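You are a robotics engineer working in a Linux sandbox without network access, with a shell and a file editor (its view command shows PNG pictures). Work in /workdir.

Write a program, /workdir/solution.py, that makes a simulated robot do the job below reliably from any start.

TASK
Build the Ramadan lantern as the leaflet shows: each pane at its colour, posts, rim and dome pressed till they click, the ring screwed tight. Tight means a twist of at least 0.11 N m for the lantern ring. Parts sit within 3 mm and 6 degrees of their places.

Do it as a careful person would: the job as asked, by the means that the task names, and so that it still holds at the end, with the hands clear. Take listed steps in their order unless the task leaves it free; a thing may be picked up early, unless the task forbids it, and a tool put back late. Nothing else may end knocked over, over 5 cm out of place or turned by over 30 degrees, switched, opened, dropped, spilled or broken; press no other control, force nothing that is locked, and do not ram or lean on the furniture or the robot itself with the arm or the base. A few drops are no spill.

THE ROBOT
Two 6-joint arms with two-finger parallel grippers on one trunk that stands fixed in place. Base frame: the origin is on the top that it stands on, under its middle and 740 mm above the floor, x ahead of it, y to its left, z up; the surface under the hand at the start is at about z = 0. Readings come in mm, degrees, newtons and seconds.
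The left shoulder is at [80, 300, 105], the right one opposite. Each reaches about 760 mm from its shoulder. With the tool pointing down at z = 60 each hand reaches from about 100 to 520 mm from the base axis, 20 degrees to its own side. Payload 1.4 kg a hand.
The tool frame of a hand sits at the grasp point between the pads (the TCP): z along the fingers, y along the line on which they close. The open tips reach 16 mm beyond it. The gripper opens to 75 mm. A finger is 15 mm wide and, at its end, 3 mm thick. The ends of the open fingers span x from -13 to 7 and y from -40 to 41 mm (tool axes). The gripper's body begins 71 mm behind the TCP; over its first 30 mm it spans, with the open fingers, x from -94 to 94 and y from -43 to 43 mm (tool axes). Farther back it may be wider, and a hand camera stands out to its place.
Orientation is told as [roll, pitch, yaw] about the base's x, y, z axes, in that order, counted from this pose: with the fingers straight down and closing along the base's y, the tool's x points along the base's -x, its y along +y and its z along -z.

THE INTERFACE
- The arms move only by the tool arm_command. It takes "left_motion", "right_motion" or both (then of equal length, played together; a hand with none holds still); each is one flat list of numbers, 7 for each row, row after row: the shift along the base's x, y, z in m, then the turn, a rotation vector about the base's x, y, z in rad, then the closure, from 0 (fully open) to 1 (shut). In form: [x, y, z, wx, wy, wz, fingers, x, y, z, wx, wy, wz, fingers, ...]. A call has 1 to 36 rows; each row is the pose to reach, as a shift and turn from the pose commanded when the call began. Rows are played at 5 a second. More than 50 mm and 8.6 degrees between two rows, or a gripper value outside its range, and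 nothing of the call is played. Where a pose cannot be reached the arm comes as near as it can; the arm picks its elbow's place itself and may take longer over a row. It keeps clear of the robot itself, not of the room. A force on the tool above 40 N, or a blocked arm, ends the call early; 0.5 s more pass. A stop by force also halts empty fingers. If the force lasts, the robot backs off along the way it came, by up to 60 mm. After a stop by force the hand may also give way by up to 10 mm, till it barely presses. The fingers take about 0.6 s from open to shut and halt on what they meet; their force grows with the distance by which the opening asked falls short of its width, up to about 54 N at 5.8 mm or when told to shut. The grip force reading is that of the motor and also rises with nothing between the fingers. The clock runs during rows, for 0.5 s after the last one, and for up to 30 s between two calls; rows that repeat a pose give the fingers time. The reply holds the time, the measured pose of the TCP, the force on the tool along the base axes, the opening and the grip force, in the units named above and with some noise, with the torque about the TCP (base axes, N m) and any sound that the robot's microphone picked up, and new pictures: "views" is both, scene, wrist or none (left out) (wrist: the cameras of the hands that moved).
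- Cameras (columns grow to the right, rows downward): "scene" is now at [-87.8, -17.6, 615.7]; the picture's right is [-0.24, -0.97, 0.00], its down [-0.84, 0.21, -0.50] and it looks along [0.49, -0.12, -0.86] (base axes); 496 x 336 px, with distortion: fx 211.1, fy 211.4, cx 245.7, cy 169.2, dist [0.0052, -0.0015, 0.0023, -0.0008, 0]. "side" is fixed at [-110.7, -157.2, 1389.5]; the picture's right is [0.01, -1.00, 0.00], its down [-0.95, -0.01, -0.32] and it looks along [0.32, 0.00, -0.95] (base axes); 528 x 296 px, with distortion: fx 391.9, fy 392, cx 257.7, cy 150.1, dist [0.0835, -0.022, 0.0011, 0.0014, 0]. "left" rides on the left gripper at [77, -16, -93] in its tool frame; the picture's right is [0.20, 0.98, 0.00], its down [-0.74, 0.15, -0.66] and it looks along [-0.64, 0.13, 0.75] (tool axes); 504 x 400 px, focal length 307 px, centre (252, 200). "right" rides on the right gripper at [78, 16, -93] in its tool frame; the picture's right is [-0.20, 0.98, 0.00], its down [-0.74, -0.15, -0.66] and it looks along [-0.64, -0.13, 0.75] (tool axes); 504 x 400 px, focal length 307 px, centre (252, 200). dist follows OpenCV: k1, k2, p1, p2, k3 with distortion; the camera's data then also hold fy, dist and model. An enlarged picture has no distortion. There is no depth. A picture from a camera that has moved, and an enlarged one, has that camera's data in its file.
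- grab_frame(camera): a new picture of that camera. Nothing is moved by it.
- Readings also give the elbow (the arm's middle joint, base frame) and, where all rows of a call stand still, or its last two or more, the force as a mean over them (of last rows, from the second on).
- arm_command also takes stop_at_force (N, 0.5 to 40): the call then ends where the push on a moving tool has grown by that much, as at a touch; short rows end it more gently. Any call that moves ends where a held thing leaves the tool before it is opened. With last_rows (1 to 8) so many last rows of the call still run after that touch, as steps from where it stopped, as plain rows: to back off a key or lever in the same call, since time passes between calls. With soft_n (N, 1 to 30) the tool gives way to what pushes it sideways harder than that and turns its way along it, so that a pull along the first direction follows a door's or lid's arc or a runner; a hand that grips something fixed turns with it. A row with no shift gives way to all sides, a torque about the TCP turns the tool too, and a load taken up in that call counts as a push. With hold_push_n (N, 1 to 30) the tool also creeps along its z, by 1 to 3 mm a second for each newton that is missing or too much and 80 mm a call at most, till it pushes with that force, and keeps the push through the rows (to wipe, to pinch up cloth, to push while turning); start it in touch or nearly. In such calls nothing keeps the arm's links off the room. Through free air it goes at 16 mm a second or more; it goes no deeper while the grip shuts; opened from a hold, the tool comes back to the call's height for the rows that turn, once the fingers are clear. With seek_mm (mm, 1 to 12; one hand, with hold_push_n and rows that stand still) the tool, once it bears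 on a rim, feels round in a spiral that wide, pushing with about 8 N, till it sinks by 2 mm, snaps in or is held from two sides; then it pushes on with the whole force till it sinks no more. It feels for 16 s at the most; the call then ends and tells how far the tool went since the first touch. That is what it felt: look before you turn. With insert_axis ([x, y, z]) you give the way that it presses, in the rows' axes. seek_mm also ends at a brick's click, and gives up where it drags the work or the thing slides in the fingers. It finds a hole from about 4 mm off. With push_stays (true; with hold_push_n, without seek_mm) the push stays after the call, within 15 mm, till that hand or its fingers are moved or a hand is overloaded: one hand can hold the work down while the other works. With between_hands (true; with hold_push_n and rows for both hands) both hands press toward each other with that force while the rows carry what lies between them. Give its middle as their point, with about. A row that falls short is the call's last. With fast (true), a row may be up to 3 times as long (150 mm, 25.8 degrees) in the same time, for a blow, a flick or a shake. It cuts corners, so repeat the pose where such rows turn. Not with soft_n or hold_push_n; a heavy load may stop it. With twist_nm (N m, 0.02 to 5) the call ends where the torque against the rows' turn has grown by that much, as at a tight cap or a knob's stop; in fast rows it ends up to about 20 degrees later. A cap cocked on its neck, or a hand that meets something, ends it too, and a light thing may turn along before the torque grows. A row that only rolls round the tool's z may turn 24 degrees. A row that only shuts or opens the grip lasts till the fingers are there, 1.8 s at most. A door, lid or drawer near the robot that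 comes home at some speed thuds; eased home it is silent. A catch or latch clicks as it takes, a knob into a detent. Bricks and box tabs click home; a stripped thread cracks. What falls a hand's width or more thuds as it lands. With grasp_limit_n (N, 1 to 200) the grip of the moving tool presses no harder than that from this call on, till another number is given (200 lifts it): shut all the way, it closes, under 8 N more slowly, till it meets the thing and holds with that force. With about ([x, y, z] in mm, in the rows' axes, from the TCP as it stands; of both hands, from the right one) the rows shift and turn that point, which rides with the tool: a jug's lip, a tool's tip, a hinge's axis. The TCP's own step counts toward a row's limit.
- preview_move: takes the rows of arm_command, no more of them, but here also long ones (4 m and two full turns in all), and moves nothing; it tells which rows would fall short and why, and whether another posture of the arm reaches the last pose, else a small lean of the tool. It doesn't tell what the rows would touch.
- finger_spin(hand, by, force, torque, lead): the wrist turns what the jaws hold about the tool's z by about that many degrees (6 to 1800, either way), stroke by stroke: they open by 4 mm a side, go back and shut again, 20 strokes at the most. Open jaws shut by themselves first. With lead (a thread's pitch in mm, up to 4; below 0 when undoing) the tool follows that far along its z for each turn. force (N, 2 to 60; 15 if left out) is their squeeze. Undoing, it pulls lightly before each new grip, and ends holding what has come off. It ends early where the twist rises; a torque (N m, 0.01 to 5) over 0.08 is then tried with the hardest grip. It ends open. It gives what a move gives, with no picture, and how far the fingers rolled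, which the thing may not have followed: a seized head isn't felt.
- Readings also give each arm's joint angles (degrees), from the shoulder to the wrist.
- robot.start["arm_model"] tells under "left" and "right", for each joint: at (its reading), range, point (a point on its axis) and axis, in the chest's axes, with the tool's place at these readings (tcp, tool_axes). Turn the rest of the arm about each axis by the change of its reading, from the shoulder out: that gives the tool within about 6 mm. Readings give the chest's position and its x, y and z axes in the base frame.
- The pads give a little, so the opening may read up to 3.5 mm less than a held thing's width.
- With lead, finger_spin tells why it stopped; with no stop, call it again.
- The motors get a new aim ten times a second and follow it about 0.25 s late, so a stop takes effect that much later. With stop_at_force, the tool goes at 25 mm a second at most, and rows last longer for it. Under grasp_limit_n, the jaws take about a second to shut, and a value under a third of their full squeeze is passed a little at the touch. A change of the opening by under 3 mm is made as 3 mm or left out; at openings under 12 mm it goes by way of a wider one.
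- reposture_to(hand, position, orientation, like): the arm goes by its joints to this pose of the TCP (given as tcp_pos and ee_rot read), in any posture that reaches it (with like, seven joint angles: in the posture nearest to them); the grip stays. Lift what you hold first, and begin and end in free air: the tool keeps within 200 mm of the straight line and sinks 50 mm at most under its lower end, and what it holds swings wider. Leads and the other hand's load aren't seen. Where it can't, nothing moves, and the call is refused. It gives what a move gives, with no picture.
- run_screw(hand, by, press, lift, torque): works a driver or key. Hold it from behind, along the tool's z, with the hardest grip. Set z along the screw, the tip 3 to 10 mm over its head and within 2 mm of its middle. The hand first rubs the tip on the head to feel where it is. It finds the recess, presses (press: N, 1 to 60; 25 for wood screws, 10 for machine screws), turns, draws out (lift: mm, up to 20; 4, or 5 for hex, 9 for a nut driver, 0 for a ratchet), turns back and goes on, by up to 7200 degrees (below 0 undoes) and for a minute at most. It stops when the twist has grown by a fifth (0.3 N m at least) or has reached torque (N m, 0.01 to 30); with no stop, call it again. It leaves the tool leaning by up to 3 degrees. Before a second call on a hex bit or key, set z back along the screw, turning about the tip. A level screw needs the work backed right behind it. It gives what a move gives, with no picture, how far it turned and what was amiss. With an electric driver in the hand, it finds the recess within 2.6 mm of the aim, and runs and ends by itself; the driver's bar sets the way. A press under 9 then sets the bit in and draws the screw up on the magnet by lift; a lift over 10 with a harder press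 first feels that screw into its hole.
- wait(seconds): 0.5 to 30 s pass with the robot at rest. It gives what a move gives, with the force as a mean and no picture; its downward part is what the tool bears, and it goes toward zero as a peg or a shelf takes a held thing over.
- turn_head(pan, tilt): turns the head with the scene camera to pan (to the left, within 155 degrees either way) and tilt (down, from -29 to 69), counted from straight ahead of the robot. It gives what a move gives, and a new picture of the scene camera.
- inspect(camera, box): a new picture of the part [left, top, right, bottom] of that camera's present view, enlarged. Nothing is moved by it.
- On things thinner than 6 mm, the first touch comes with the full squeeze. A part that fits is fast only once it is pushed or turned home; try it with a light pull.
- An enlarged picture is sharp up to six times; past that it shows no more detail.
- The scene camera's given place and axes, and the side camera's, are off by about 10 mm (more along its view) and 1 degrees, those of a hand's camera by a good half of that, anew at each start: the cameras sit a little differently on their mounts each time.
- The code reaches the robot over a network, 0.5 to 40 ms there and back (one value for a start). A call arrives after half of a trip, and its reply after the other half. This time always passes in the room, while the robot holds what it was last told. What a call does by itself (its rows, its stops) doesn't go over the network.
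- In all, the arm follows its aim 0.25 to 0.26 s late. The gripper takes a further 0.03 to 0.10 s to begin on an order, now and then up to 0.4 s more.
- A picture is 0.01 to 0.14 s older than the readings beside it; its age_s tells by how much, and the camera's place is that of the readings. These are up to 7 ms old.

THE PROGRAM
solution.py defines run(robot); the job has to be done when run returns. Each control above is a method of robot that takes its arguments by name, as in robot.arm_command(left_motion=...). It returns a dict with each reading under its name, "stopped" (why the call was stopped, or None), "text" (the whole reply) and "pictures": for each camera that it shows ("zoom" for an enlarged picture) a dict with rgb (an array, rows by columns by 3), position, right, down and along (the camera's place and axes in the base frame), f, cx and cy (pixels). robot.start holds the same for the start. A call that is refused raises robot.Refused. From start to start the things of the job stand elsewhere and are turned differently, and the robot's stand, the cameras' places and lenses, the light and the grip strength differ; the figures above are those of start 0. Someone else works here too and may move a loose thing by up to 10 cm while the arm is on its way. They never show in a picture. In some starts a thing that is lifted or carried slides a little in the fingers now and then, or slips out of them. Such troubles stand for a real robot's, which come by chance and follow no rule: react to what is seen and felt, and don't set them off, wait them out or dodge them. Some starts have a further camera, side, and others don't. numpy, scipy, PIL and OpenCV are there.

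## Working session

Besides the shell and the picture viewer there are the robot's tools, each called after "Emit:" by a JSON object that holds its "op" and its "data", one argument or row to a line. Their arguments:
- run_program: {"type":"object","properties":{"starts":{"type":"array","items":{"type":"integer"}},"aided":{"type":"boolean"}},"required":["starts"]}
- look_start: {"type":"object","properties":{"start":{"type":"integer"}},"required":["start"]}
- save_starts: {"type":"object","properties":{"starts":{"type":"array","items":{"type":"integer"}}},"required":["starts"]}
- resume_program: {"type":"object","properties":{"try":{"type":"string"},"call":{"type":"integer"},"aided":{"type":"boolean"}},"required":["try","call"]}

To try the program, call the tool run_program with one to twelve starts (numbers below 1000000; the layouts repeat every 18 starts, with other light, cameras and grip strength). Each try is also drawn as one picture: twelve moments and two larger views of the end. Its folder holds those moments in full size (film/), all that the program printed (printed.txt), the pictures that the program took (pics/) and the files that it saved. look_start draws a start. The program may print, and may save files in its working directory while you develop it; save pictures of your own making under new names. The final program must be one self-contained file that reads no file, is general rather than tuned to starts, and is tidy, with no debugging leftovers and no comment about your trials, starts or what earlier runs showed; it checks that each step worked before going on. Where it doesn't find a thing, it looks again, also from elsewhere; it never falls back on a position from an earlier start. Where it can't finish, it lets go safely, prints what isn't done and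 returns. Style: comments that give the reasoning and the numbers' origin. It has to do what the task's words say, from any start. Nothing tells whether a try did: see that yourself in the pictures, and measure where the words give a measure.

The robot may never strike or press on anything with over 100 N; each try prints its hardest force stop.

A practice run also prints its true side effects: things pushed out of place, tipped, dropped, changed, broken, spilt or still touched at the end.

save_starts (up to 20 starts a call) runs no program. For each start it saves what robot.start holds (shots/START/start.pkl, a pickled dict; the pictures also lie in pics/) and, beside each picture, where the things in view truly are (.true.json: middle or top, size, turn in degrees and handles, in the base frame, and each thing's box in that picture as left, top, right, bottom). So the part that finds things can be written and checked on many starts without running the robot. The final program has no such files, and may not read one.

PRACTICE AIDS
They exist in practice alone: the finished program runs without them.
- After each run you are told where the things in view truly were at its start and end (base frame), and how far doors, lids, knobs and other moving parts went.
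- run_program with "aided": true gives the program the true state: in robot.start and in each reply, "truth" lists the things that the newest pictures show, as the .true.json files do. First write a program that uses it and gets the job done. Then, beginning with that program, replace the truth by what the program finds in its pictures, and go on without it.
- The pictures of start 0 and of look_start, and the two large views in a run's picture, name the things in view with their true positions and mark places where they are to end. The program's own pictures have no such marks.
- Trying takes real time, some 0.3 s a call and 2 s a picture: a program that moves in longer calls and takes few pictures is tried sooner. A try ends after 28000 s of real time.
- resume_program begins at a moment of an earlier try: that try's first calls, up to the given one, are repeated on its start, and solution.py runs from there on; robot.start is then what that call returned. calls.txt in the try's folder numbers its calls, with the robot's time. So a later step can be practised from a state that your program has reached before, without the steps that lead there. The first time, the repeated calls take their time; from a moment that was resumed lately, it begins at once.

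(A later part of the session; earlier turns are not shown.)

```bash
cd /workdir && cat dev/cell.py dev/room.py
```

```text
# ---------------------------------------------------------------- the robot as a whole, and its calibration

MAST = [Piece(None, lathe([(45, 0), (45, 25)], 8), rough=True), Piece(None, block((-22, 22), (-22, 22), (0, 700)), rough=True)]


class Cell:
    """The robot, what it knows of the room, and the pictures by which it has measured its own errors."""

    def __init__(self, robot):
        self.robot, self.things = robot, [Thing('mast', MAST, shifted(-10), 5.0)]
        self.arms = {hand: Arm(self, hand) for hand in SIDE}
        self.left, self.right = self.arms.values()
        self.left.other, self.right.other = self.right, self.left
        self.lens = dict(robot.start['pictures'])
        self.base = Thing('base', base_model(['glass'] * 6), turns=6)
        self.things.append(self.base)
        self.walls, self.racks, self.parts, self.site = [], [], [], None     # the site is where the base is to stand
        self.fitting = None     # the part that is being built in
        self.floor = 100.0      # until the table has been searched, the hands stay above anything on it
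        self.head_error, self.sightings, self.marks = np.zeros(6), [], []

    def obstacles(self):
        return [t for t in self.things + self.walls if t.T is not None and t not in (self.left.held, self.right.held)]

    def nearest_arm(self, thing):
        return min(self.arms.values(), key=lambda arm: norm(thing.T[:3, 3] - arm.shoulder))

    def park(self):
        for arm in self.arms.values():
            arm.park()

    def parts_in(self, holder):
        return [t for t in self.things if t.holder is holder]

    def put(self, thing, T):
        """Note where a thing is; what stands in it goes with it."""
        thing.T = T
        for part in self.parts_in(thing):
            part.T = None if T is None else T @ part.seat

    def set_in(self, part, holder, seat):
        part.holder, part.seat, part.T = holder, seat, holder.T @ seat

    def whole(self, thing):
        """The model of a thing with all that stands in it."""
        return thing.model + [q.placed(part.seat) for part in self.parts_in(thing) for q in part.model]

    def call(self, control, **arguments):
        try:
            reply = getattr(self.robot, control)(**arguments)
        except self.robot.Refused as refusal:
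            raise Trouble('%s was refused: %s' % (control, refusal))
        for arm in self.arms.values() if 'left_tcp_pos' in reply else ():
            arm.take(reply)
            if arm.held:
                arm.held.T = arm.T @ arm.grip
        heard = str(reply.get('heard'))
        if self.fitting and ('snap' in heard or 'pop' in heard):        # a pop is a click coming undone
            self.fitting.clicked = heard.rfind('snap') > heard.rfind('pop')
        return reply

    def camera(self, name):
        if name == 'scene':
            return camera_pose(self.lens[name]) @ small(self.head_error)
        return self.arms[name].camera(self.arms[name].joints)

    def look(self, name, points=None, border=8.0, box=None):
        """A picture from this camera, enlarged (up to six times) so that it just shows the points."""
        lens = self.lens[name]
        size = np.array(lens['rgb'].shape[1::-1])
        if points is not None:
            d = apply(inv(self.camera(name)), points)
            depth = np.maximum(d[:, 2:], 30.0)
            low = np.clip((lens['f'] * (d[:, :2] - border) / depth).min(0) + (lens['cx'], lens['cy']), 0, size)
            high = np.clip((lens['f'] * (d[:, :2] + border) / depth).max(0) + (lens['cx'], lens['cy']), 0, size)
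            half = size * np.clip(((high - low) / size).max(), 1 / 6, 1) / 2
            middle = np.clip((low + high) / 2, half, size - half)
            box = np.r_[middle - half, middle + half]
        box = [int(round(x)) for x in ((0, 0, *size) if box is None else box)]
        pic = self.call('inspect', camera=name, box=box)['pictures']['zoom']
        if name != 'scene':     # the camera's place has more digits than the tool's reading
            arm = self.arms[name]
            arm.q = ik(name, camera_pose(pic) @ inv(arm.mount))
            if arm.held:
                arm.held.T = arm.T @ arm.grip
        blockers = [b for a in self.arms.values()
                    for b in arm_blockers(a.hand, a.joints, a.width)[-1 if a.hand == name else 0:]]
        view = View(pic, self.camera(name), blockers)
        view.name = name
        view.readings = None if name == 'scene' else (arm.q, arm.lag, weight_torques(name, arm.q) - arm.push)
        return view

    def posed(self, name, readings, errors):
        """Where a camera was at these readings, if the robot has these errors."""
        if name == 'scene':
            return camera_pose(self.lens[name]) @ small(errors[name])
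        q, lag, load = readings
        return self.arms[name].camera(q + misreading(errors[name], lag, load), errors[name])

    def sight(self, view, found, mark):
        """Keep a fitted pose for the calibration: that of a numbered flat thing, or (None) of the hand's own fingers."""
        floor = np.r_[[0.3] * 3, [0.001] * 3]
        weights = np.linalg.cholesky(np.linalg.inv(0.3 * found.cov + np.diag(floor ** 2))).T
        self.sightings.append((view.name, view.readings, inv(view.T) @ found.T, weights, mark))

    def calibrate(self):
        """Find the errors of both arms and the head, and the marks' places, that agree best with all sightings."""
        def unpack(x):
            return {'left': x[:24], 'right': x[24:48], 'scene': x[48:54]}, x[54:].reshape(-1, 3)

        def misfit(x, sighting):
            errors, marks = unpack(x)
            name, readings, seen, weights, mark = sighting
            if mark is None:
                off = inv(self.arms[name].mount @ small(errors[name][18:]) @ seen)
            else:
                off = inv(self.posed(name, readings, errors) @ seen) @ shifted(*marks[mark][:2]) @ rz(marks[mark][2])
            return weights @ (sixes(off) * np.r_[1, 1, 1, np.radians([1, 1, 1])])

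        x = np.r_[self.left.errors, self.right.errors, self.head_error, np.ravel(self.marks)]
        guess = np.r_[ERRORS, ERRORS, np.zeros(6), x[54:]]
        spread = np.r_[SPREAD, SPREAD, 8, 8, 15, 1, 1, 1, np.full(len(x) - 54, 1e3)]
        own = {'left': range(24), 'right': range(24, 48), 'scene': range(48, 54)}
        for _ in range(3):
            H, g = np.diag(spread ** -2.0), (guess - x) / spread ** 2
            for sighting in self.sightings:
                mark = sighting[-1]
                used = [*own[sighting[0]], *([] if mark is None else range(54 + 3 * mark, 57 + 3 * mark))]
                r = misfit(x, sighting)
                J = np.array([misfit(x + 1e-3 * np.eye(len(x))[k], sighting) - r for k in used]).T / 1e-3
                trust = 1 / (1 + r @ r / 100) if len(self.sightings) > 8 else 1.0
                H[np.ix_(used, used)] += trust * J.T @ J
                g[used] -= trust * J.T @ r
            x = x + np.linalg.solve(H, g)
        errors, marks = unpack(x)
        self.left.errors, self.right.errors, self.head_error, self.marks = *errors.values(), list(marks)
        return [norm(misfit(x, sighting)) for sighting in self.sightings]


def measure_fingers(cell, arm):
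    """See where the open fingers are in the hand's own camera, which ties that camera to the fingertips."""
    view = cell.look(arm.hand, box=(126, 60, 378, 260))
    view.blockers = []
    model = hand_model(round(arm.width))
    found = fit([view], model, arm.T, 6, 0.5, search=16, reach=5)
    found = fit([view], model, found.T, 3, 0.5)
    if found.good(0.7):
        cell.sight(view, found, None)
    return found.good(0.7)


def calibrate_arm(cell, arm, count):
    """Look at the base from postures as unlike as possible, and learn the arm's errors as the views come in."""
    base, visited, seen, fingers, fresh = cell.base, [arm.joints], 0, False, arm.slack > 0
    arm.closure = 0.0
    for _ in range(2 * count):
        choices = viewpoints(arm, apply(base.T, (0, 0, 20)), (190, 400))
        if seen >= count or not len(choices):
            break
        unlike = cdist(choices, visited).min(1)
        visited.append(choices[np.argmax(unlike) if seen else np.argmin(np.abs(unlike - 30))])
        try:
            arm.travel(visited[-1])
        except Trouble:
            continue
        fingers = fingers or measure_fingers(cell, arm)
        doubt = 45.0 if fresh and seen < 3 else 15.0
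        view, blockers = cell.look(arm.hand, apply(base.T, base.points), doubt), others(cell, base)
        found = fit([view], base.model, base.T, doubt, doubt / 7, doubt, blockers=blockers, reach=7)
        found = fit([view], base.model, found.T, 10, 3, blockers=blockers)
        if found.good(0.55, 80):
            seen += 1
            cell.sight(view, found, len(cell.marks) - 1)
            cell.calibrate()
            base.T = shifted(*cell.marks[-1][:2]) @ rz(cell.marks[-1][2])
        note('calib', arm.hand, arm.joints, found.share, found.count, cell.marks[-1], view=view, items=[(base.model, found.T)])
    if seen < 3 or not fingers:
        raise Trouble('the %s hand cannot be calibrated' % arm.hand)
    arm.slack = 0.0


def calibrate(cell, count):
    """Have all three cameras look at the base where it now stands."""
    base = cell.base
    cell.park()
    found = glance(cell, 'scene', base, search=25, shift=20, tilt=2)
    if not found.good(0.5, 80):
        raise Trouble('the base is not where it was')
    cell.marks.append(np.r_[base.T[:2, 3], heading(base.T[:, 0])])
    cell.sight(found.view, fit([found.view], base.model, found.T, 10, 2), len(cell.marks) - 1)
    try:
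        for arm in cell.arms.values():
            calibrate_arm(cell, arm, count)
    except Trouble:
        # The base may have been moved between two views, which would spoil the sums.
        cell.marks.pop()
        cell.sightings = [s for s in cell.sightings if s[-1] != len(cell.marks)]
        raise
    note('calibrated', np.array(cell.calibrate()), cell.head_error, cell.left.errors[:6], cell.right.errors[:6])


# ---------------------------------------------------------------- things, and keeping clear of them

class Trouble(Exception):
    """A step has not worked."""


class Stopped(Trouble):
    """A move has ended early."""


class Thing:
    """Something in the room: its model, its pose T (None while unknown) and how unsure that is (mm)."""

    def __init__(self, name, model, T=None, slack=0.0, turns=1, rests=(np.eye(4),)):
        self.name, self.model, self.T, self.slack = name, model, T, slack
        self.alike = rz(np.arange(turns) * 360.0 / turns)       # the turns that leave its shape the same
        self.round = turns > 6
        self.home, self.clicked = None, False      # where it was first seen, and whether it has clicked in
        self.holder = self.seat = None      # the rack or the base that it stands in, and its pose there
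        self.points = np.vstack([q.points for q in self.lumps])
        self.middle = (self.points.min(0) + self.points.max(0)) / 2
        self.rests = [self.resting(T) for T in rests]       # the ways that it lies on the table, the usual one first

    @property
    def lumps(self):
        return [q for q in self.model if q.normal is None]

    @property
    def radius(self):
        return np.linalg.norm(apply(self.rests[0], self.points)[:, :2], axis=1).max()

    def resting(self, T):
        """Turned as in T, with its middle over the origin and its lowest point on the table."""
        points = apply(pose(T), self.points)
        return pose(T, -np.r_[(points.min(0) + points.max(0))[:2] / 2, points[:, 2].min()])

    def skin(self):
        """Points about 8 mm apart on its edges, which stand for it while it is carried."""
        ends = np.vstack([q.points[ConvexHull(q.points).simplices[:, :2]] for q in self.lumps])
        s = np.linspace(0, 1, 15)[:, None, None]
        points = (s * ends[:, 0] + (1 - s) * ends[:, 1]).reshape(-1, 3)
        return points[np.unique(np.round(points / 8), axis=0, return_index=True)[1]]

    def narrow(self, gaps, centres, radii):
        """Lower the gaps of these balls (centres 3 x n) where this thing is nearer than all before it."""
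        local = self.T[:3, :3].T @ (centres - self.T[:3, 3:])
        near = np.flatnonzero(box_gap(local, self.points) - radii - self.slack < gaps)
        if len(near):
            local = local[:, near]
            gaps[near] = np.minimum(gaps[near], np.min([q.gap(local) for q in self.lumps], 0) - radii[near] - self.slack)


def table_gaps(cell, spots, ignore=(), enough=110.0):
    """How far each of these spots of the table is from the nearest thing."""
    gaps = np.full(len(spots), enough)
    for thing in cell.obstacles():
        if thing not in ignore:
            thing.narrow(gaps, (spots + 4 * Z).T, np.zeros(len(spots)))
    return gaps


def arms_apart(arm, postures, enough=60.0, parked=False):
    """For each posture, the least gap (mm) to the other arm, as that stands or once it is parked.

    The robot itself keeps its arms up to 25 mm farther apart than these balls would."""
    centres, radii = arm_balls(arm.hand, postures, arm.width, arm.load())
    gaps = np.full(centres.shape[:2], enough)
    radii = np.broadcast_to(radii * 1.15 + arm.slack + 25, gaps.shape)
    others, sizes = arm.other.balls(PARKED if parked else arm.other.joints)
    cloud = np.r_[others - sizes[:, None], others + sizes[:, None]]
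    near = box_gap(centres.reshape(-1, 3).T, cloud).reshape(gaps.shape) - radii < enough
    if near.any():
        gaps[near] = np.minimum((cdist(others, centres[near]) - sizes[:, None]).min(0) - radii[near], enough)
    return gaps.min(1)


def clearance(arm, postures, opening=None, ignore=(), loaded=True, alone=False, enough=45.0):
    """For each posture, the least gap (mm) between this arm, with what it holds, and everything else.

    alone means that the other arm will have been parked by then."""
    centres, radii = arm_balls(arm.hand, postures, arm.width if opening is None else opening, arm.load() if loaded else None)
    count, hand = len(centres), slice(ARM_BALLS, None)
    gaps = np.full(centres.shape[:2], enough)
    # The robot itself refuses poses in which the hand folds too near its own shoulder. It lets the camera come nearer.
    keep_off = radii[hand] + np.r_[-12, np.full(len(radii) - ARM_BALLS - 1, 15)]
    for k in range(TRUNK_BALLS):
        apart = np.sqrt(np.sum((centres[:, hand] - centres[:, k, None]) ** 2, 2))
        gaps[:, hand] = np.minimum(gaps[:, hand], apart - keep_off - radii[k])
    radii = radii * 1.15 + arm.slack        # the bigger a piece of the arm, the less exactly it is known
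    gaps[:, hand] = np.minimum(gaps[:, hand], centres[:, hand, 2] - radii[hand] - arm.cell.floor)
    gaps, centres, radii = gaps.ravel(), centres.reshape(-1, 3).T.copy(), np.tile(radii, count)
    for thing in arm.cell.obstacles():
        if thing not in ignore:
            thing.narrow(gaps, centres, radii)
    return np.minimum(gaps.reshape(count, -1).min(1), arms_apart(arm, postures, enough, alone))


def stride(hand, postures):
    """Length of each step along these postures: that of the TCP, or of a point 300 mm from the turning axis."""
    T = fk(hand, postures)
    cos = (np.einsum('nij,nij->n', T[1:, :3, :3], T[:-1, :3, :3]) - 1) / 2
    return np.maximum(np.linalg.norm(np.diff(T[:, :3, 3], axis=0), axis=1), 300 * np.arccos(np.clip(cos, -1, 1)))


def leg(hand, a, b, step):
    """Postures from a to b, about step mm apart, and how far along each lies."""
    length = stride(hand, np.linspace(a, b, 7)).sum()
    n = int(length / step) + 2
    return np.linspace(a, b, n), np.linspace(0, length, n)


def route(arm, goal, wanted=22.0):
    """Postures through which the arm gets to the goal, keeping the wanted gap (mm) except near its two ends.

    If the straight way in joint angles is blocked, the shortest way over a cloud of free postures is taken."""
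    ends, scale = np.array([arm.joints, goal]), np.array([3, 3, 3, 2, 2, 1])
    room = np.minimum(clearance(arm, ends), wanted) - 1.5

    def blocked(a, b):
        postures, _ = leg(arm.hand, a, b, 10.0)
        away = np.abs(postures[:, None] - ends).max(2)
        return postures[clearance(arm, postures) <= np.minimum((room + 1.2 * away).min(1), wanted)]

    if not len(blocked(*ends)):
        return ends
    chance = np.random.default_rng(0)
    for count in (100, 400):
        near = fk(arm.hand, ends[np.arange(count) % 2])
        near[:, :3, 3] += chance.normal((-15, 0, 60), (35, 35, 45), (count, 3)) * chance.uniform(0.3, 1.5, (count, 1))
        between = ends[0] + chance.uniform(0, 1, (count, 1)) * (ends[1] - ends[0]) \
            + chance.normal((0, -12, -5, -8, 0, 0), (15, 15, 15, 20, 12, 15), (count, 6))
        nodes = np.vstack([ik(arm.hand, near), between])
        nodes = nodes[arm.margin(nodes) > 3]
        nodes = np.vstack([ends, nodes[clearance(arm, nodes) > wanted + 3]])
        squares, known = cdist(nodes * scale, nodes * scale, 'sqeuclidean') + 1e-6, set()
        length = np.sqrt(squares) + 25
        for _ in range(count // 2):
            total, before = dijkstra(length, indices=0, return_predecessors=True)
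            if np.isinf(total[1]):
                break
            way = [1]
            while way[0]:
                way.insert(0, before[way[0]])
            for i, j in zip(way, way[1:]):
                hits = [] if (i, j) in known else blocked(nodes[i], nodes[j])
                if len(hits):
                    # Other legs that pass close to the same posture are likely to be blocked too, so they count longer.
                    away = np.sum(((nodes - hits[len(hits) // 2]) * scale) ** 2, 1)
                    along = away[:, None] - away + squares
                    share = np.clip(along / (2 * squares), 0, 1)
                    length += 25 * np.exp((share * along - share ** 2 * squares - away[:, None]) / min(0.4 * away.min() + 1, 500))
                    length[i, j] = length[j, i] = np.inf
                    break
                known.add((i, j))
            else:
                note('route', wanted, count, _, len(way))
                return nodes[way]
    if wanted > 8:
        return route(arm, goal, wanted / 2)
    raise Trouble('the %s arm finds no free way' % arm.hand)


def viewpoints(arm, target, distances, count=500, turns=70.0, tilts=(0, 55)):
    """Free postures in which this hand's camera has the target in the clear upper part of its picture."""
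    chance = np.random.default_rng(1)
    toward = heading(target - arm.shoulder)
    T = rz(toward + chance.uniform(-turns, turns, count)) @ ry(-chance.uniform(*tilts, count)) \
        @ rx(chance.uniform(-0.3, 0.3, count) * turns) @ DOWN
    ahead = apply(arm.mount, chance.uniform(*distances, (count, 1)) * unit((0, -0.3, 1)))
    T[:, :3, 3] = target - np.einsum('nij,nj->ni', T[:, :3, :3], ahead)
    postures = ik(arm.hand, T)
    postures = postures[arm.margin(postures) > 5]
    return postures[clearance(arm, postures) > 12] if len(postures) else postures
```

```bash
cd /workdir && cat dev/skills.py
```

```text
# ---------------------------------------------------------------- taking a thing

class Hold:
    """Ways to take a thing: tool poses on it, what each costs, the opening to come with and its width there.

    bear is how far below the grasp to aim where the fingertips are to rest on a shoulder of the part, and
    lead is the length of the straight way up to the grasp."""

    def __init__(self, poses, costs, opening, width, bear=0.0, lead=40.0):
        self.poses, self.costs = poses.reshape(-1, 4, 4), np.broadcast_to(costs, poses.shape[:-2]).ravel()
        self.opening, self.width, self.bear, self.lead = opening, width, bear, lead


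def held_at(point, tilt, pad=(2, 0, 8)):
    """Tool poses that point along a part's x, tilted so far, and have this point of it on this spot of the pads."""
    return shifted(*point) @ ry(-np.asarray(tilt, float)) @ DOWN @ shifted(*-np.array(pad, float))


def on_axis(height, tilts, inset=4.0):
    """Grasps on a round part with the fingertips' low corners at about this height, and its axis so far in from them."""
    return held_at((0, 0, height + inset * np.tan(np.radians(tilts))), tilts, (7 - inset, 0, TIP))


def ease(arm, poses, opening, ignore):
    """How comfortably the empty arm takes each of these tool poses: joint range to spare plus room.

    Other things being equal, the wrist is best left unrolled, and the arm away from where it has balked."""
    postures = ik(arm.hand, poses)
    spare = arm.margin(postures)
    score = np.full(spare.shape, -np.inf)
    if np.any(spare > 2):
        room = clearance(arm, postures[spare > 2], opening, ignore, loaded=False, alone=True, enough=12.0)
        score[spare > 2] = np.where(room > 0, np.minimum(spare[spare > 2], 14) + room, -np.inf)
    balks = np.sum(np.linalg.norm(postures[..., None, :] - arm.balked, axis=-1) < 15, -1)
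    return score - 0.03 * np.abs(postures[..., 5]) - 10 * balks


def approach(T, distance):
    """The tool pose so far before a grasp: between straight up and straight back along the fingers."""
    away = np.asarray(Z - 0.6 * T[..., :3, 2])
    out = np.array(T)
    out[..., :3, 3] += distance * away / np.linalg.norm(away, axis=-1, keepdims=True)
    return out


def ease_at(arm, poses, opening, ignore, height=30.0):
    """The same for a whole visit to each of these grasps: coming up to it, and moving straight up or down there."""
    score = ease(arm, poses, opening, ignore)
    for others_too in (approach(poses, 40), shifted(z=height) @ poses):
        open_yet = np.isfinite(score)
        score[open_yet] = np.minimum(score[open_yet], ease(arm, others_too[open_yet], opening, ignore))
    return score


def choose_grasp(cell, part, holds, goals, hover):
    """The way to take a part with which both taking it and setting it down at one of the goals are easiest.

    Returns the arm, the hold, the tool's pose on the part and the part's pose, turned to suit; or None."""
    best, choice = -np.inf, None
    for arm, hold in itertools.product(cell.arms.values(), holds):
        take = ease_at(arm, (part.T @ part.alike)[:, None] @ hold.poses, hold.opening, [part]) - hold.costs
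        usable = np.flatnonzero(np.isfinite(take).any(0))
        if len(usable):
            score = take[:, usable] + ease_at(arm, goals[:, None] @ hold.poses[usable], hold.opening, [part], hover).max(0)
            i, j = np.unravel_index(np.argmax(score), score.shape)
            if score[i, j] > best:
                best, choice = score[i, j], (arm, hold, hold.poses[usable[j]], part.T @ part.alike[i])
    note('grasp', part.name, best, *((choice[0].hand, choice[2], ik(choice[0].hand, choice[3] @ choice[2])) if choice else ()))
    return choice


def take(arm, part, hold, grasp):
    """Come up to a part, looking at it on the way, and close on it."""
    # A part in a holder is held to its place but may lean; on the table it is the other way round.
    doubt = {'shift': (4, 4, 2), 'tilt': (2, 2, 3)} if part.holder else {}
    arm.closure = 1 - hold.opening / FULL_OPENING
    arm.travel(approach(part.T @ grasp, hold.lead))
    if not see(arm, part, search=14, **doubt):
        raise Trouble('the %s is not where it was' % part.name)
    arm.line(approach(part.T @ grasp, 14))
    see(arm, part, search=0, **doubt)
    if hold.bear:
        arm.settle(shifted(z=9) @ part.T @ grasp, (2, 0, TIP))
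        arm.line(shifted(z=-hold.bear) @ part.T @ grasp, step=3, touching=True)
    else:
        arm.settle(part.T @ grasp, (2, 0, 8), 1.5, 2)
    off = sixes(inv(arm.T) @ part.T @ grasp)
    note('at grasp', off)
    arm.fingers(0)
    note('closed', arm.width, DBG['last'][arm.hand + '_gripper_force'])
    lean = math.degrees(math.asin(grasp[2, 1])) * part.round
    if not max(hold.width - 5.0, 1.0) < arm.width < hold.width + 2.5 + 0.3 * abs(lean):
        arm.fingers(hold.opening)
        arm.line(approach(arm.T, hold.lead))
        raise Trouble('the fingers missed the %s' % part.name)
    # The pads have centred the part between them and turned it flat against them.
    part.holder, part.seat, part.clicked = None, None, False
    arm.hold(part, small(off * [1, 0, 1, 0, 1, 0]) @ inv(grasp))
    if abs(lean) > 1:
        see_lean(arm)


def see_lean(arm):
    """Lift a round part that was taken askew, and see how far the pads have turned it flat."""
    part = arm.held
    arm.line(shifted(z=8) @ arm.T)
    view, pads = arm.cell.look(arm.hand, apply(part.T, part.points), 22), arm.T @ shifted(2, 0, 8)
    flat = np.cross(part.T[:3, 2], unit(part.T[:3, 2] - pads[:3, 1] * (part.T[:3, 2] @ pads[:3, 1])))
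    fits = [fit([view], part.model, pose(turn(share * flat), pads[:3, 3]) @ shifted(*-pads[:3, 3]) @ part.T,
                1.5, 2.5, 3, pads, others(arm.cell, part)) for share in (1.0, 0.66, 0.33, 0.0)]
    found = max(fits, key=lambda body: body.share * body.count)
    note('lean', [(round(b.share, 2), b.count) for b in fits], found.T, view=view, items=[(part.model, found.T)])
    part.T = found.T
    arm.hold(part, inv(arm.T) @ part.T)


def grab(cell, part, holds, goals, hover):
    """Take and lift a part so that it can be set down at one of the goals. Returns the arm, or None if no grasp will do."""
    for arm in cell.arms.values():
        if arm.held is part:
            return arm
    choice = choose_grasp(cell, part, holds, goals, hover)
    whole = part.holder or part
    if whole is part or whole.slack:
        arm = choice[0] if choice else cell.nearest_arm(part)
        if not look_over(arm, whole):
            raise Trouble('the %s is not where it was' % whole.name)
        choice = choose_grasp(cell, part, holds, goals, hover)
    if choice:
        arm, hold, grasp, part.T = choice
        take(arm, part, hold, grasp)
        arm.line(shifted(z=30) @ arm.T)
        note('lifted', arm.width)
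        return arm


def easiest(arm, goals, hover):
    """Of the poses that would all do for the held part, the one that the arm reaches best."""
    score = ease_at(arm, goals @ inv(arm.grip), arm.width + 10, [arm.held], hover)
    if np.isinf(score.max()):
        raise Trouble('the %s cannot be brought to its place as it is held' % arm.held.name)
    return np.argmax(score)


def let_go(arm, gap=14.0, away=35.0):
    """Open the fingers by so much and draw them away."""
    part, arm.held = arm.held, None
    arm.fingers(min(arm.width + gap, FULL_OPENING))
    arm.line(approach(arm.T, away))
    return part


# ---------------------------------------------------------------- bringing a part into the lantern

def lantern_body(cell, without=None):
    """The base with what is built into it. Panes and candle stand loosely, so nothing is measured by them."""
    model, parts = list(cell.base.model), [part for part in cell.parts_in(cell.base) if part is not without]
    for part in parts:
        for q in part.model:
            colour = 'gold' if q.colour == 'brass' else q.colour
            model.append(Piece(colour, q.points, q.normal, q.rough or colour in COLOURS + ('wax', 'white')).placed(part.seat))
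    return Body(model, cell.base.T, (3, 3, 2), (0.6, 0.6, 1.2), blockers=others(cell, cell.base, *parts))


def facing(camera, target):
    return angle(target - camera[:3, 3], camera[:3, :3] @ (0, -0.2, 1)) < 25


def watch(arm, target):
    """See to it that a second camera has this spot in view, past the lantern and across the holding hand's own view.

    That is the head's or the other hand's where they are, if they will do; else the other hand goes to a better place."""
    cell, other = arm.cell, arm.other
    choices = np.vstack([other.joints, other.joints, viewpoints(other, target, (190, 330), 1200, 80, (15, 75))])
    blockers = others(cell, arm.held) + arm_blockers(arm.hand, arm.joints, arm.width)
    spots, own = target + np.vstack([circle(7, 2, 6), circle(7, 18, 6)]), unit((target - cell.camera(arm.hand)[:3, 3])[:2])
    cameras = other.camera(choices)
    cameras[0] = cell.camera('scene')
    sight = target - cameras[:, :3, 3]
    sight /= np.linalg.norm(sight, axis=1, keepdims=True)
    score = np.abs(sight[:, 0] * own[1] - sight[:, 1] * own[0]) - np.abs(sight[:, 2] + 0.5) \
        - 0.003 * np.linalg.norm(choices - other.joints, axis=1) + 0.02 * arms_apart(other, choices, 40.0)
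    score[:2] += 0.5, 0.3 if facing(cameras[1], target) else -9
    shortlist = np.union1d(np.argsort(-score)[:60], [0, 1])
    shown = np.array([1 - hidden(T[:3, 3], spots, blockers).mean() for T in cameras[shortlist]])
    for best in shortlist[np.argsort(-score[shortlist] - 2.5 * shown)[:3]]:
        note('watch', best, len(choices), sight[best], score[best], shown[list(shortlist).index(best)])
        with contextlib.suppress(Trouble):
            return best < 2 or other.travel(choices[best], parking=True)


def measure(arm, part, search=0.0):
    """See the part and the lantern in the same pictures, so that no error of the arm comes between them.

    One camera tells little of a slide along its line of sight, so all three look. Returns the part's fit."""
    cell = arm.cell
    lantern = lantern_body(cell, part)
    around = apply(cell.base.T, np.vstack([q.points for q in lantern.model if not q.rough]))
    points = np.vstack([apply(part.T, part.points), around[around[:, 2] > part.T[2, 3] - 125]])
    near = cell.look(arm.hand, points, 8 + search)
    fit_together([(near, lantern, None)], 8)
    note('lantern', lantern.x[:3], np.degrees(lantern.x[3:]), lantern.share, lantern.count)
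    sure, views = lantern.good(0.3, 30), []
    if sure:
        cell.put(cell.base, lantern.T)
    for name in ['scene'] + [arm.other.hand] * facing(cell.camera(arm.other.hand), points.mean(0)):
        far, seen = cell.look(name, points, 8 + search), lantern_body(cell, part)
        fit_together([(far, seen, None)], 8)
        note('  far', name, seen.x[:3], seen.share, seen.count)
        if seen.good(0.5, 50):
            far.place(inv(seen.motion) @ far.T)
            views.append(far)
    if not sure and not views:
        note('  ', view=near, items=[(lantern.model, lantern.T, lantern.blockers)])
        raise Trouble('the lantern is not where it was')
    # A part that has slid in the fingers may also have swung about the pads.
    tries, pads, loose = [], arm.T @ shifted(2, 0, 8), 2.0 if search else 1.0
    swings = sorted([0] + [side * a for a in (3, 6, 9, 13, 18, 24, 31) for side in (-1, 1) if a <= 6 + 2 * search], key=abs)
    for swing in swings if part is arm.held else (0,):
        lantern = lantern_body(cell, part)
        if part is arm.held:
            body = Body(part.model, pads @ ry(swing) @ inv(pads) @ part.T, loose * np.array([1.3, 0.4, 1.3]),
                        loose * np.array([0.5, 1.3, 0.5]), pads, others(cell, part))
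        else:
            body = Body(part.model, part.T, (loose, loose, 3), (1.5, 1.5, 6), blockers=others(cell, part))
        fit_together([(near, lantern, None), (near, body, None)] + [(far, body, lantern) for far in views], search)
        tries.append((body, lantern))
        note('held', swing, body.x[:3], np.degrees(body.x[3:]), body.share, body.count, 'rel', inv(lantern.T) @ body.T)
        if body.good(0.78):
            break
    body, lantern = max(tries, key=lambda pair: pair[0].share * pair[0].count)
    for v in views: v.place(lantern.motion @ v.T)  # DBG
    cell.put(cell.base, lantern.T)
    for v in [near] + views: note('  ', view=v, items=[(part.model, body.T, others(cell, part)), (lantern.model, lantern.T, lantern.blockers)])
    if body.good(0.3) and part is arm.held:
        part.T, arm.grip = body.T, inv(arm.T) @ body.T
    return body


def tool_for(arm, place):
    """The tool pose that has the held part at this pose on the base."""
    return arm.cell.base.T @ place @ inv(arm.grip)


def offset(arm, place):
    """Shift (mm) and turn (degrees) of the held part from this pose on the base."""
    return sixes(inv(arm.cell.base.T @ place) @ arm.T @ arm.grip)


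def see_held(arm, search=0.0):
    """Measure how the held part lies over the lantern; where that is unclear, search farther for it."""
    if not measure(arm, arm.held, search).good(0.55) and not measure(arm, arm.held, search + 7).good(0.4):
        raise Trouble('the %s is not seen in the hand' % arm.held.name)


def bring(arm, place):
    """Carry the held part to this pose on the base, and see how it lies in the hand."""
    cell = arm.cell
    cell.put(cell.base, level(cell.base.T))
    arm.travel(tool_for(arm, place))
    watch(arm, apply(cell.base.T @ place, (0, 0, 0)))
    see_held(arm, 6)


def hover(arm, place, point=(0, 0, 0)):
    """Bring this point of the held part to where it is at this pose on the base, going by fresh pictures."""
    arm.line(tool_for(arm, place))
    for _ in range(3):
        see_held(arm)
        miss = norm(apply(arm.held.T, point) - apply(arm.cell.base.T @ place, point))
        arm.settle(tool_for(arm, place), apply(arm.grip, point), tries=2)
        note('hover', miss, offset(arm, place))
        if miss < 3.0:
            break


# Where to try next (mm) when a part bears on the edge of its opening.
NUDGES = [(0, 0), (0, 0)] + [tuple(p[:2]) for p in circle(2.5, 0, 3)]


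def pecks(arm, entry, point=(0, 0, 0), depth=4.5):
    """Lower the held part into an opening, which it meets at the pose entry; where it bears, rub it round lightly.

    Yields each time that the part has sunk in, and goes on trying for as long as it is asked to."""
    def sunk():
        return (apply(arm.cell.base.T @ entry, point) - apply(arm.held.T, point))[2]

    for nudge in NUDGES:
        there = shifted(*nudge) @ entry
        hover(arm, shifted(z=3) @ there, point)
        arm.line(tool_for(arm, shifted(z=-depth) @ there), step=2, touching=True)
        note('peck', nudge, sunk(), offset(arm, entry), arm.force)
        for radius in (1.6, 3.2):
            if sunk() < 0.45 * depth:
                round_trip = np.vstack([circle(radius, -depth, 8), (radius, 0, -depth), (0, 0, -depth)])
                arm.line(*[tool_for(arm, shifted(*p) @ there) for p in round_trip], step=2, touching=True)
                note('rub', radius, sunk(), offset(arm, entry), arm.force)
        if sunk() > 0.45 * depth:
            yield
        arm.line(shifted(z=max(4 + sunk(), 2)) @ arm.T, step=3, touching=True)
    raise Trouble('the %s finds no way into its place' % arm.held.name)


def downward(arm, force, point=(0, 0, 0)):
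    """The joint torques that push this point of the held part, or of the empty tool, straight down with so many newtons."""
    return arm.torques(np.r_[-force * Z, 0, 0, 0], apply(arm.grip, point) if arm.held else point)


def press(arm, seat, forces, point=(0, 0, 0)):
    """Press the held part straight down at this point of it, harder and harder, until it clicks.

    With nothing under it the soft arm would dive by 2 to 4 mm for each newton. So the first push is light,
    and before a hard one the part has to be seen over its seat."""
    for force in (4, *forces):
        if force > 14:
            measure(arm, arm.held)
        off = offset(arm, seat)
        if arm.held.clicked or force > 4 and not (norm(off[:2]) < 5 and -3.5 < off[2] < 6):
            break
        arm.line(shifted(z=-max(off[2], 0) - 1) @ arm.T, step=1, push=downward(arm, force, point), touching=True)
        note('press', force, arm.held.clicked, offset(arm, seat), arm.force, arm.width)
    # Some push is left on, or the arm's spring-back might pull the part off again.
    arm.relax(push=downward(arm, 2.5 * (offset(arm, seat)[2] > -8), point))
    return arm.held.clicked


def lower(arm, seat, beyond):
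    """Let a loosely fitting part down to its seat; the command goes so far beyond it. Tells whether it got there."""
    arm.line(tool_for(arm, shifted(z=-beyond) @ seat), step=2, touching=True)
    note('lowered', offset(arm, seat), arm.force)
    return offset(arm, seat)[2] < 3.5


def check_seat(arm, part, search=0.0):
    """See whether a part that is not held sits at the seat that it was brought to, and note that or where else it is.

    Tells whether it was seen."""
    cell, seat = arm.cell, part.seat
    part.holder, part.T = None, cell.base.T @ seat
    found = measure(arm, part, search)
    off = sixes(inv(cell.base.T @ seat) @ found.T)
    note('LEFT', part.name, off, found.share, found.count)
    if found.good(0.3) and norm(off[:3]) < 4.5 and norm(off[3:5]) < 6 and (part.clicked or not part.clicks):
        cell.set_in(part, cell.base, seat)
    elif found.good(0.5):
        part.T = found.T
    return found.good(0.5) or part.holder is cell.base


def confirm(arm, part):
    check_seat(arm, part)
    if part.holder is None:
        raise Trouble('the %s %s' % (part.name, 'has not clicked' if part.clicks and not part.clicked else 'is not seen in its place'))


def leave(arm, gap):
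    """Let go of the part and see that it sits in its place."""
    confirm(arm, let_go(arm, gap))
```

```bash
cd /workdir && sed -n 1,300p dev/steps.py
```

```text
# ---------------------------------------------------------------- making room, and putting things right

def recover(cell, thing):
    """After a failed step, get the hands clear and find out where the thing is."""
    for arm in cell.arms.values():
        part = arm.held
        if arm.push.any() and not (part and part.clicked):
            arm.relax()
        if part and (arm.width < 0.4 * arm.held_width or part not in cell.parts or part.clicked):
            let_go(arm, 12)
        elif clearance(arm, arm.joints)[0] < 8 or part and part.T[2, 3] < 15:
            with contextlib.suppress(Trouble):
                arm.line(shifted(z=25) @ arm.T if part else approach(arm.T, 30))
    if thing in (cell.left.held, cell.right.held):
        return
    if thing.T is not None and thing.holder is not cell.base:
        arm = cell.nearest_arm(thing)
        if thing.holder:
            if not look_over(arm, thing.holder):
                locate(cell, thing.holder)
            if look_over(arm, thing):
                return
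        elif thing.seat is not None and norm((thing.T - cell.base.T @ thing.seat)[:2, 3]) < 25:
            check_base(cell)
            thing.T = cell.base.T @ thing.seat
            if turn_to(arm, apply(thing.T, thing.middle), (170, 260), [thing]) and check_seat(arm, thing, 6):
                return
        elif abs(apply(thing.T, thing.points)[:, 2].min()) < 8 and look_over(arm, thing):
            return
    if thing.holder is not cell.base:
        locate(cell, thing)


def has_gone(cell, thing):
    """Whether the head has a good sight of the thing's place, and the thing is not there."""
    found = glance(cell, 'scene', thing, shift=(6, 6, 3))
    return found.shown > 30 and found.share < 0.3 or found.good(0.6) and norm((found.T - thing.T)[:3, 3]) > 10


def check_base(cell):
    if has_gone(cell, cell.base):
        locate(cell, cell.base)


def check_table(cell):
    """Someone else works here too: find anew whatever is no longer at its place on the table."""
    for thing in [cell.base] + cell.parts:
        if thing.holder is None and thing not in (cell.left.held, cell.right.held) \
                and (thing.T is None or apply(thing.T, thing.points)[:, 2].min() < 8 and has_gone(cell, thing)):
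            locate(cell, thing)


def persist(cell, thing, step, tries=5):
    """Do a step with a thing; after each failure, take stock and begin it again."""
    for attempt in range(tries):
        try:
            note('=====', getattr(step, '__name__', 'pull'), thing.name, attempt, DBG['time'])
            if attempt:
                recover(cell, thing)
            return step(cell, thing)
        except Trouble as trouble:
            print('%s: %s' % (thing.name, trouble))
            note('TROUBLE', thing.name, trouble, where(trouble))
    raise Trouble('no success with the %s in %d tries' % (thing.name, tries))


def in_the_way(cell, site, spots, radius):
    """Whether things of this radius at these spots would stop the base on its way to the site, or crowd it there."""
    gaps = cdist(np.atleast_2d(spots)[:, :2], np.linspace(cell.base.T[:2, 3], site[:2], 12))
    # 160 mm leave the gripper's body room beside the finished lantern.
    return (gaps.min(1) < np.minimum(cell.base.radius + radius + 10, gaps[:, 0] - 1)) | (gaps[:, -1] < 160)


def free_spots(cell, part, arm, count):
    """Spots on the table, some way apart, that have room for the part and suit this arm."""
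    spots = block(np.arange(160, 420, 15), np.arange(-560, 440, 15), (0,))
    room = table_gaps(cell, spots, [part], part.radius + 70) - part.radius
    cost = np.abs(np.linalg.norm(spots - arm.shoulder, axis=1) - 250) + 0.3 * cdist(spots, part.T[None, :3, 3])[:, 0] - 2 * room
    cost[(room < 15) | in_the_way(cell, cell.site[:3, 3], spots, part.radius + 10)] = np.inf
    chosen = []
    while len(chosen) < count and np.isfinite(cost.min()):
        chosen.append(spots[np.argmin(cost)])
        cost[np.linalg.norm(spots - chosen[-1], axis=1) < 50] = np.inf
    return np.reshape(chosen, (-1, 3))


def put_down(arm, T):
    """Set the held part on the table in this pose."""
    arm.travel(shifted(z=25) @ T @ inv(arm.grip))
    arm.line(shifted(z=5) @ T @ inv(arm.grip))
    arm.line(shifted(z=-4) @ T @ inv(arm.grip), step=2, touching=True)
    let_go(arm).T = T


def shift(cell, part):
    """Move a part to a free spot, turned so that it is easy to take from there. Tells whether any grasp would do."""
    goals = []
    for arm in cell.arms.values():
        poses = (shifted(*free_spots(cell, part, arm, 3).T)[:, None] @ rz(np.arange(0, 360, 30)) @ part.rests[0]).reshape(-1, 4, 4)
        score = ease_at(arm, poses[:, None] @ part.hold.poses, part.hold.opening, [part]).max(1)
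        goals += list(poses[score > score.max(initial=-np.inf) - 4])
    if not goals:
        raise Trouble('there is no free spot for the %s' % part.name)
    goals = np.array(goals)
    arm = grab(cell, part, [part.hold] + part.spare, goals, 25)
    if arm:
        put_down(arm, goals[easiest(arm, goals, 25)])
        if not see(arm, part):
            raise Trouble('the %s is not where it was set down' % part.name)
    return arm is not None


def slide(cell, thing, hold, goal, force):
    """Pinch a thing that is too big to lift, and drag it over the table to the goal.

    It takes about so many newtons, which the arm is asked for beforehand; later it is asked for what it took."""
    own = [thing] + cell.parts_in(thing)
    scores = np.array([np.minimum(ease_at(arm, thing.T @ hold.poses, hold.opening, [thing]),
                                  ease_at(arm, goal @ hold.poses, hold.opening, own)) - hold.costs for arm in cell.arms.values()])
    if np.isinf(scores.max()):
        raise Trouble('no hand can drag the %s' % thing.name)
    i, k = np.unravel_index(np.argmax(scores), scores.shape)
    arm, moment = list(cell.arms.values())[i], 0.0
    note('slide', thing.name, arm.hand, scores.max(), thing.T, goal)
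    arm.other.park()
    if not look_over(arm, thing):
        raise Trouble('the %s is not where it was' % thing.name)
    take(arm, thing, hold, hold.poses[k])
    try:
        for _ in range(10):
            way, spin = (goal[:3, 3] - thing.T[:3, 3]) * (1, 1, 0), wrap(heading(goal[:, 0]) - heading(thing.T[:, 0]))
            left, centre = max(norm(way), 2 * abs(spin)), arm.grip[:3, 3]
            note('drag', thing.T, left, force, moment, arm.width, arm.force)
            if left < 8:
                break
            share = min(1.0, 30 / left)
            there = shifted(*thing.T[:2, 3] + share * way[:2]) @ rz(heading(thing.T[:, 0]) + share * spin)
            arm.line(there @ inv(arm.grip), push=arm.torques(np.r_[force * way / left, 0, 0, moment], centre), touching=True)
            wrench = arm.wrench(centre)
            force, moment = np.clip(wrench[:3] @ unit(way), 1, 14), np.clip(wrench[5], -0.7, 0.7)
        arm.relax()
    finally:
        let_go(arm, 12, hold.lead)
        cell.put(thing, level(thing.T))
    if not see(arm, thing, search=25):
        raise Trouble('the %s is not where it was dragged' % thing.name)


def pull_rack(cell, rack, part):
    """Pull a rack so that a part in it or beside it can be taken. It stays within 40 mm of its place, where 50 are allowed."""
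    def gap(T):
        edges = np.vstack([np.linspace(*corners, 12) for corners in rack.points[::2].reshape(2, 2, 3)])
        return table_gaps(cell, apply(T, edges), [rack] + cell.parts_in(rack), 5.0).min()

    start, best, goal = rack.T, -np.inf, None
    for distance, bend in itertools.product((26, 36), range(0, 360, 30)):
        T = rack.home @ shifted(*apply(rz(bend), distance * X))
        if gap(T) > min(gap(start), 3):
            cell.put(rack, T)
            score = max(ease_at(arm, (part.T @ part.alike)[:, None] @ hold.poses, hold.opening, [part]).max()
                        for arm in cell.arms.values() for hold in [part.hold] + part.spare) - 0.1 * distance
            note('pull', distance, bend, score)
            best, goal = max((best, goal), (score, T), key=lambda pair: pair[0])
    cell.put(rack, start)
    if goal is None or not cell.parts_in(rack):
        raise Trouble('no hand can take the %s' % part.name)
    # The handle is a pane or post near the rack's middle, taken low, so that the rack neither turns nor tips.
    handle = min(cell.parts_in(rack), key=lambda p: abs(p.seat[1, 3]))
    poses = handle.seat @ rz([0, 180])[:, None] @ held_at((-0.4 * handle.radius, 0, 42), [35, 42, 50])
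    width = np.ptp(handle.points[:, 1])
    slide(cell, rack, Hold(poses, 0.0, width + 12, width, lead=80), goal, 1.5)


def make_room(cell, part):
    """No grasp fits round a part, so move its nearest neighbour."""
    def gap(thing):
        return box_gap(apply(inv(thing.T), part.T[None, :3, 3]).T, thing.points)[0]

    neighbour = min((t for t in cell.racks + cell.parts if t is not part and t.holder is None and t.T is not None), key=gap)
    if gap(neighbour) > 110:
        raise Trouble('no hand can take the %s' % part.name)
    persist(cell, neighbour, functools.partial(pull_rack, part=part) if neighbour in cell.racks else shift, 2)


# ---------------------------------------------------------------- the steps of the leaflet

def choose_site(cell):
    """Where the base is to stand: near enough to the left arm for all six slots, and to the right for the top parts.

    From 320 and 380 mm on, the arms have to lean more and more. The panes' racks are on the left, so a
    corner of the base is to point at that shoulder: then each slot takes a pane with a moderate roll of the wrist."""
    base, sites = cell.base, block(np.arange(190, 271, 10), np.arange(-30, 71, 10), (0,))
    sites = np.vstack([sites, base.T[:3, 3] * (1, 1, 0)])
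    left, right, drag = cdist([cell.left.shoulder, cell.right.shoulder, sites[-1]], sites)
    loose = [part for part in cell.parts if part.holder is None]
    cost = np.maximum(left - 320, 0) / 10 + np.maximum(right - 380, 0) / 10 + 0.01 * drag \
        + np.maximum(150 - table_gaps(cell, sites, [base] + loose, 150.0), 0) / 10 + np.maximum(190 - sites[:, 0], 0) \
        + [3 * sum(in_the_way(cell, site, part.T[:3, 3], part.radius)[0] for part in loose) for site in sites]
    site, yaw = sites[np.argmin(cost)], heading(base.T[:, 0])
    return shifted(*site) @ rz(yaw + wrap(heading(site - cell.left.shoulder) - yaw, 60))


def set_base(cell, base):
    def off_site():
        off = sixes(inv(cell.site) @ base.T)
        return norm(off[:2]) > 14 or abs(off[5]) > 8

    check_table(cell)
    cell.site = choose_site(cell)
    note('site', cell.site, base.T)
    for part in cell.parts:
        if part.holder is None and in_the_way(cell, cell.site[:3, 3], part.T[:3, 3], part.radius)[0]:
            if not persist(cell, part, shift):
                raise Trouble('the %s cannot be moved out of the way' % part.name)
    if off_site():
        # One finger goes into the candle's well, the other outside a flat of the base.
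        poses = base.alike[:, None] @ held_at((0, (WELL_SIDE + BASE_SIDE) / 2, BASE_TOP - 8), [0, 8], (0, 0, TIP))
        slide(cell, base, Hold(poses, 0.0, 66, 52.5), cell.site, 5.0)
        if off_site():
            raise Trouble('the base has not come to its site')
    if norm(cell.marks[-1][:2] - base.T[:2, 3]) > 30:      # the arms' errors matter most where the lantern is built
        calibrate(cell, 3)


def fetch(cell, part, hover, turns=None):
    """Take a part for the lantern, if need be after setting it down afresh. Returns the arm and the seat, turned to suit it."""
    seats = part.place @ (part.alike if turns is None else turns)
    for _ in range(3):
        arm = grab(cell, part, [part.hold], cell.base.T @ seats, hover)
        if arm:
            part.seat = seats[easiest(arm, cell.base.T @ seats, hover)]
            return arm, part.seat
        if part.holder or not shift(cell, part):
            make_room(cell, part)
    raise Trouble('no hand can take the %s for the lantern' % part.name)


def set_candle(cell, candle):
    arm, seat = fetch(cell, candle, 35)
    bring(arm, shifted(z=35) @ seat)
    any(lower(arm, seat, 4) for _ in pecks(arm, shifted(z=BASE_TOP - WELL_FLOOR) @ seat))
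    leave(arm, 19)


def set_pane(cell, pane):
    """A pane goes in corner first, slides to the slot's end and then stands up, which needs no exact heading."""
    def slanted(along, height, slant=6.0):
        return seat @ shifted(21 + along, 0, height) @ ry(slant) @ shifted(-21)

    arm, seat = fetch(cell, pane, 30)
    top = BASE_TOP - WELL_FLOOR
    bring(arm, shifted(z=32) @ seat)
    for _ in pecks(arm, slanted(-3, top - 0.5), (21, 0, 0)):
        way = slanted(4, top - 4.5), slanted(4, top - 4.5, 0), slanted(0, top - 8, 0)
        arm.line(*[tool_for(arm, T) for T in way], step=2, touching=True)
        if lower(arm, seat, 3):
            break
    leave(arm, 11)


def set_post(cell, post):
    arm, seat = fetch(cell, post, 15)
    bring(arm, shifted(*14 * unit(seat[:2, 3]), 15) @ seat)
    any(press(arm, seat, (12, 18, 25)) for _ in pecks(arm, shifted(z=PIN_TOP - BASE_TOP) @ seat))
    leave(arm, 9)


def press_collar(cell, rim):
    """Press on two opposite corners of the rim's collar with the open fingers, which loads all six pins alike."""
    tilts, fingertips = np.array([10, 20, 30, 40]), (4, 0, TIP)
    poses = ((rim.seat @ rim.alike)[:, None] @ rz(90) @ held_at((0, 0, COLLAR_TOP), tilts, fingertips))
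    scores = np.array([ease_at(arm, cell.base.T @ poses, FULL_OPENING, [rim], 15) - 0.4 * tilts for arm in cell.arms.values()])
    if np.isinf(scores.max()):
        raise Trouble('no hand can press the rim')
    i, j, k = np.unravel_index(np.argmax(scores), scores.shape)
    arm, on_base = list(cell.arms.values())[i], poses[j, k]
    arm.closure = 0.0
    arm.travel(approach(cell.base.T @ on_base, 25))
    watch(arm, apply(rim.T, rim.middle))
    for height in (10, 4):
        measure(arm, rim)
        arm.settle(shifted(z=height) @ cell.base.T @ on_base, fingertips)
    goal = cell.base.T @ on_base
    arm.line(shifted(z=-3) @ goal, step=2, touching=True)
    for force in (4, 12, 19, 25, 30, 34):       # the robot gives up at 40 N, and presses up to 3 N harder than asked
        arm.line(shifted(z=-1.5) @ arm.T, step=0.8, push=downward(arm, force, fingertips), touching=True)
        sunk = (apply(goal, fingertips) - apply(arm.T, fingertips))[2]
        note('collar', force, rim.clicked, sixes(inv(goal) @ arm.T), sunk, arm.force, arm.width)
        if rim.clicked or sunk > 6 + 0.3 * force:       # the joints' flex alone makes it seem to sink 0.3 mm a newton
            break
    arm.relax()
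    arm.line(approach(arm.T, 35))
    return arm


def set_rim(cell, rim):
    """The rim is held at one side, so it is only laid on the pins with that grip."""
    arm, seat = fetch(cell, rim, 18)
    bring(arm, shifted(z=18) @ seat)
    for _ in pecks(arm, shifted(z=POST_PIN) @ seat):
```

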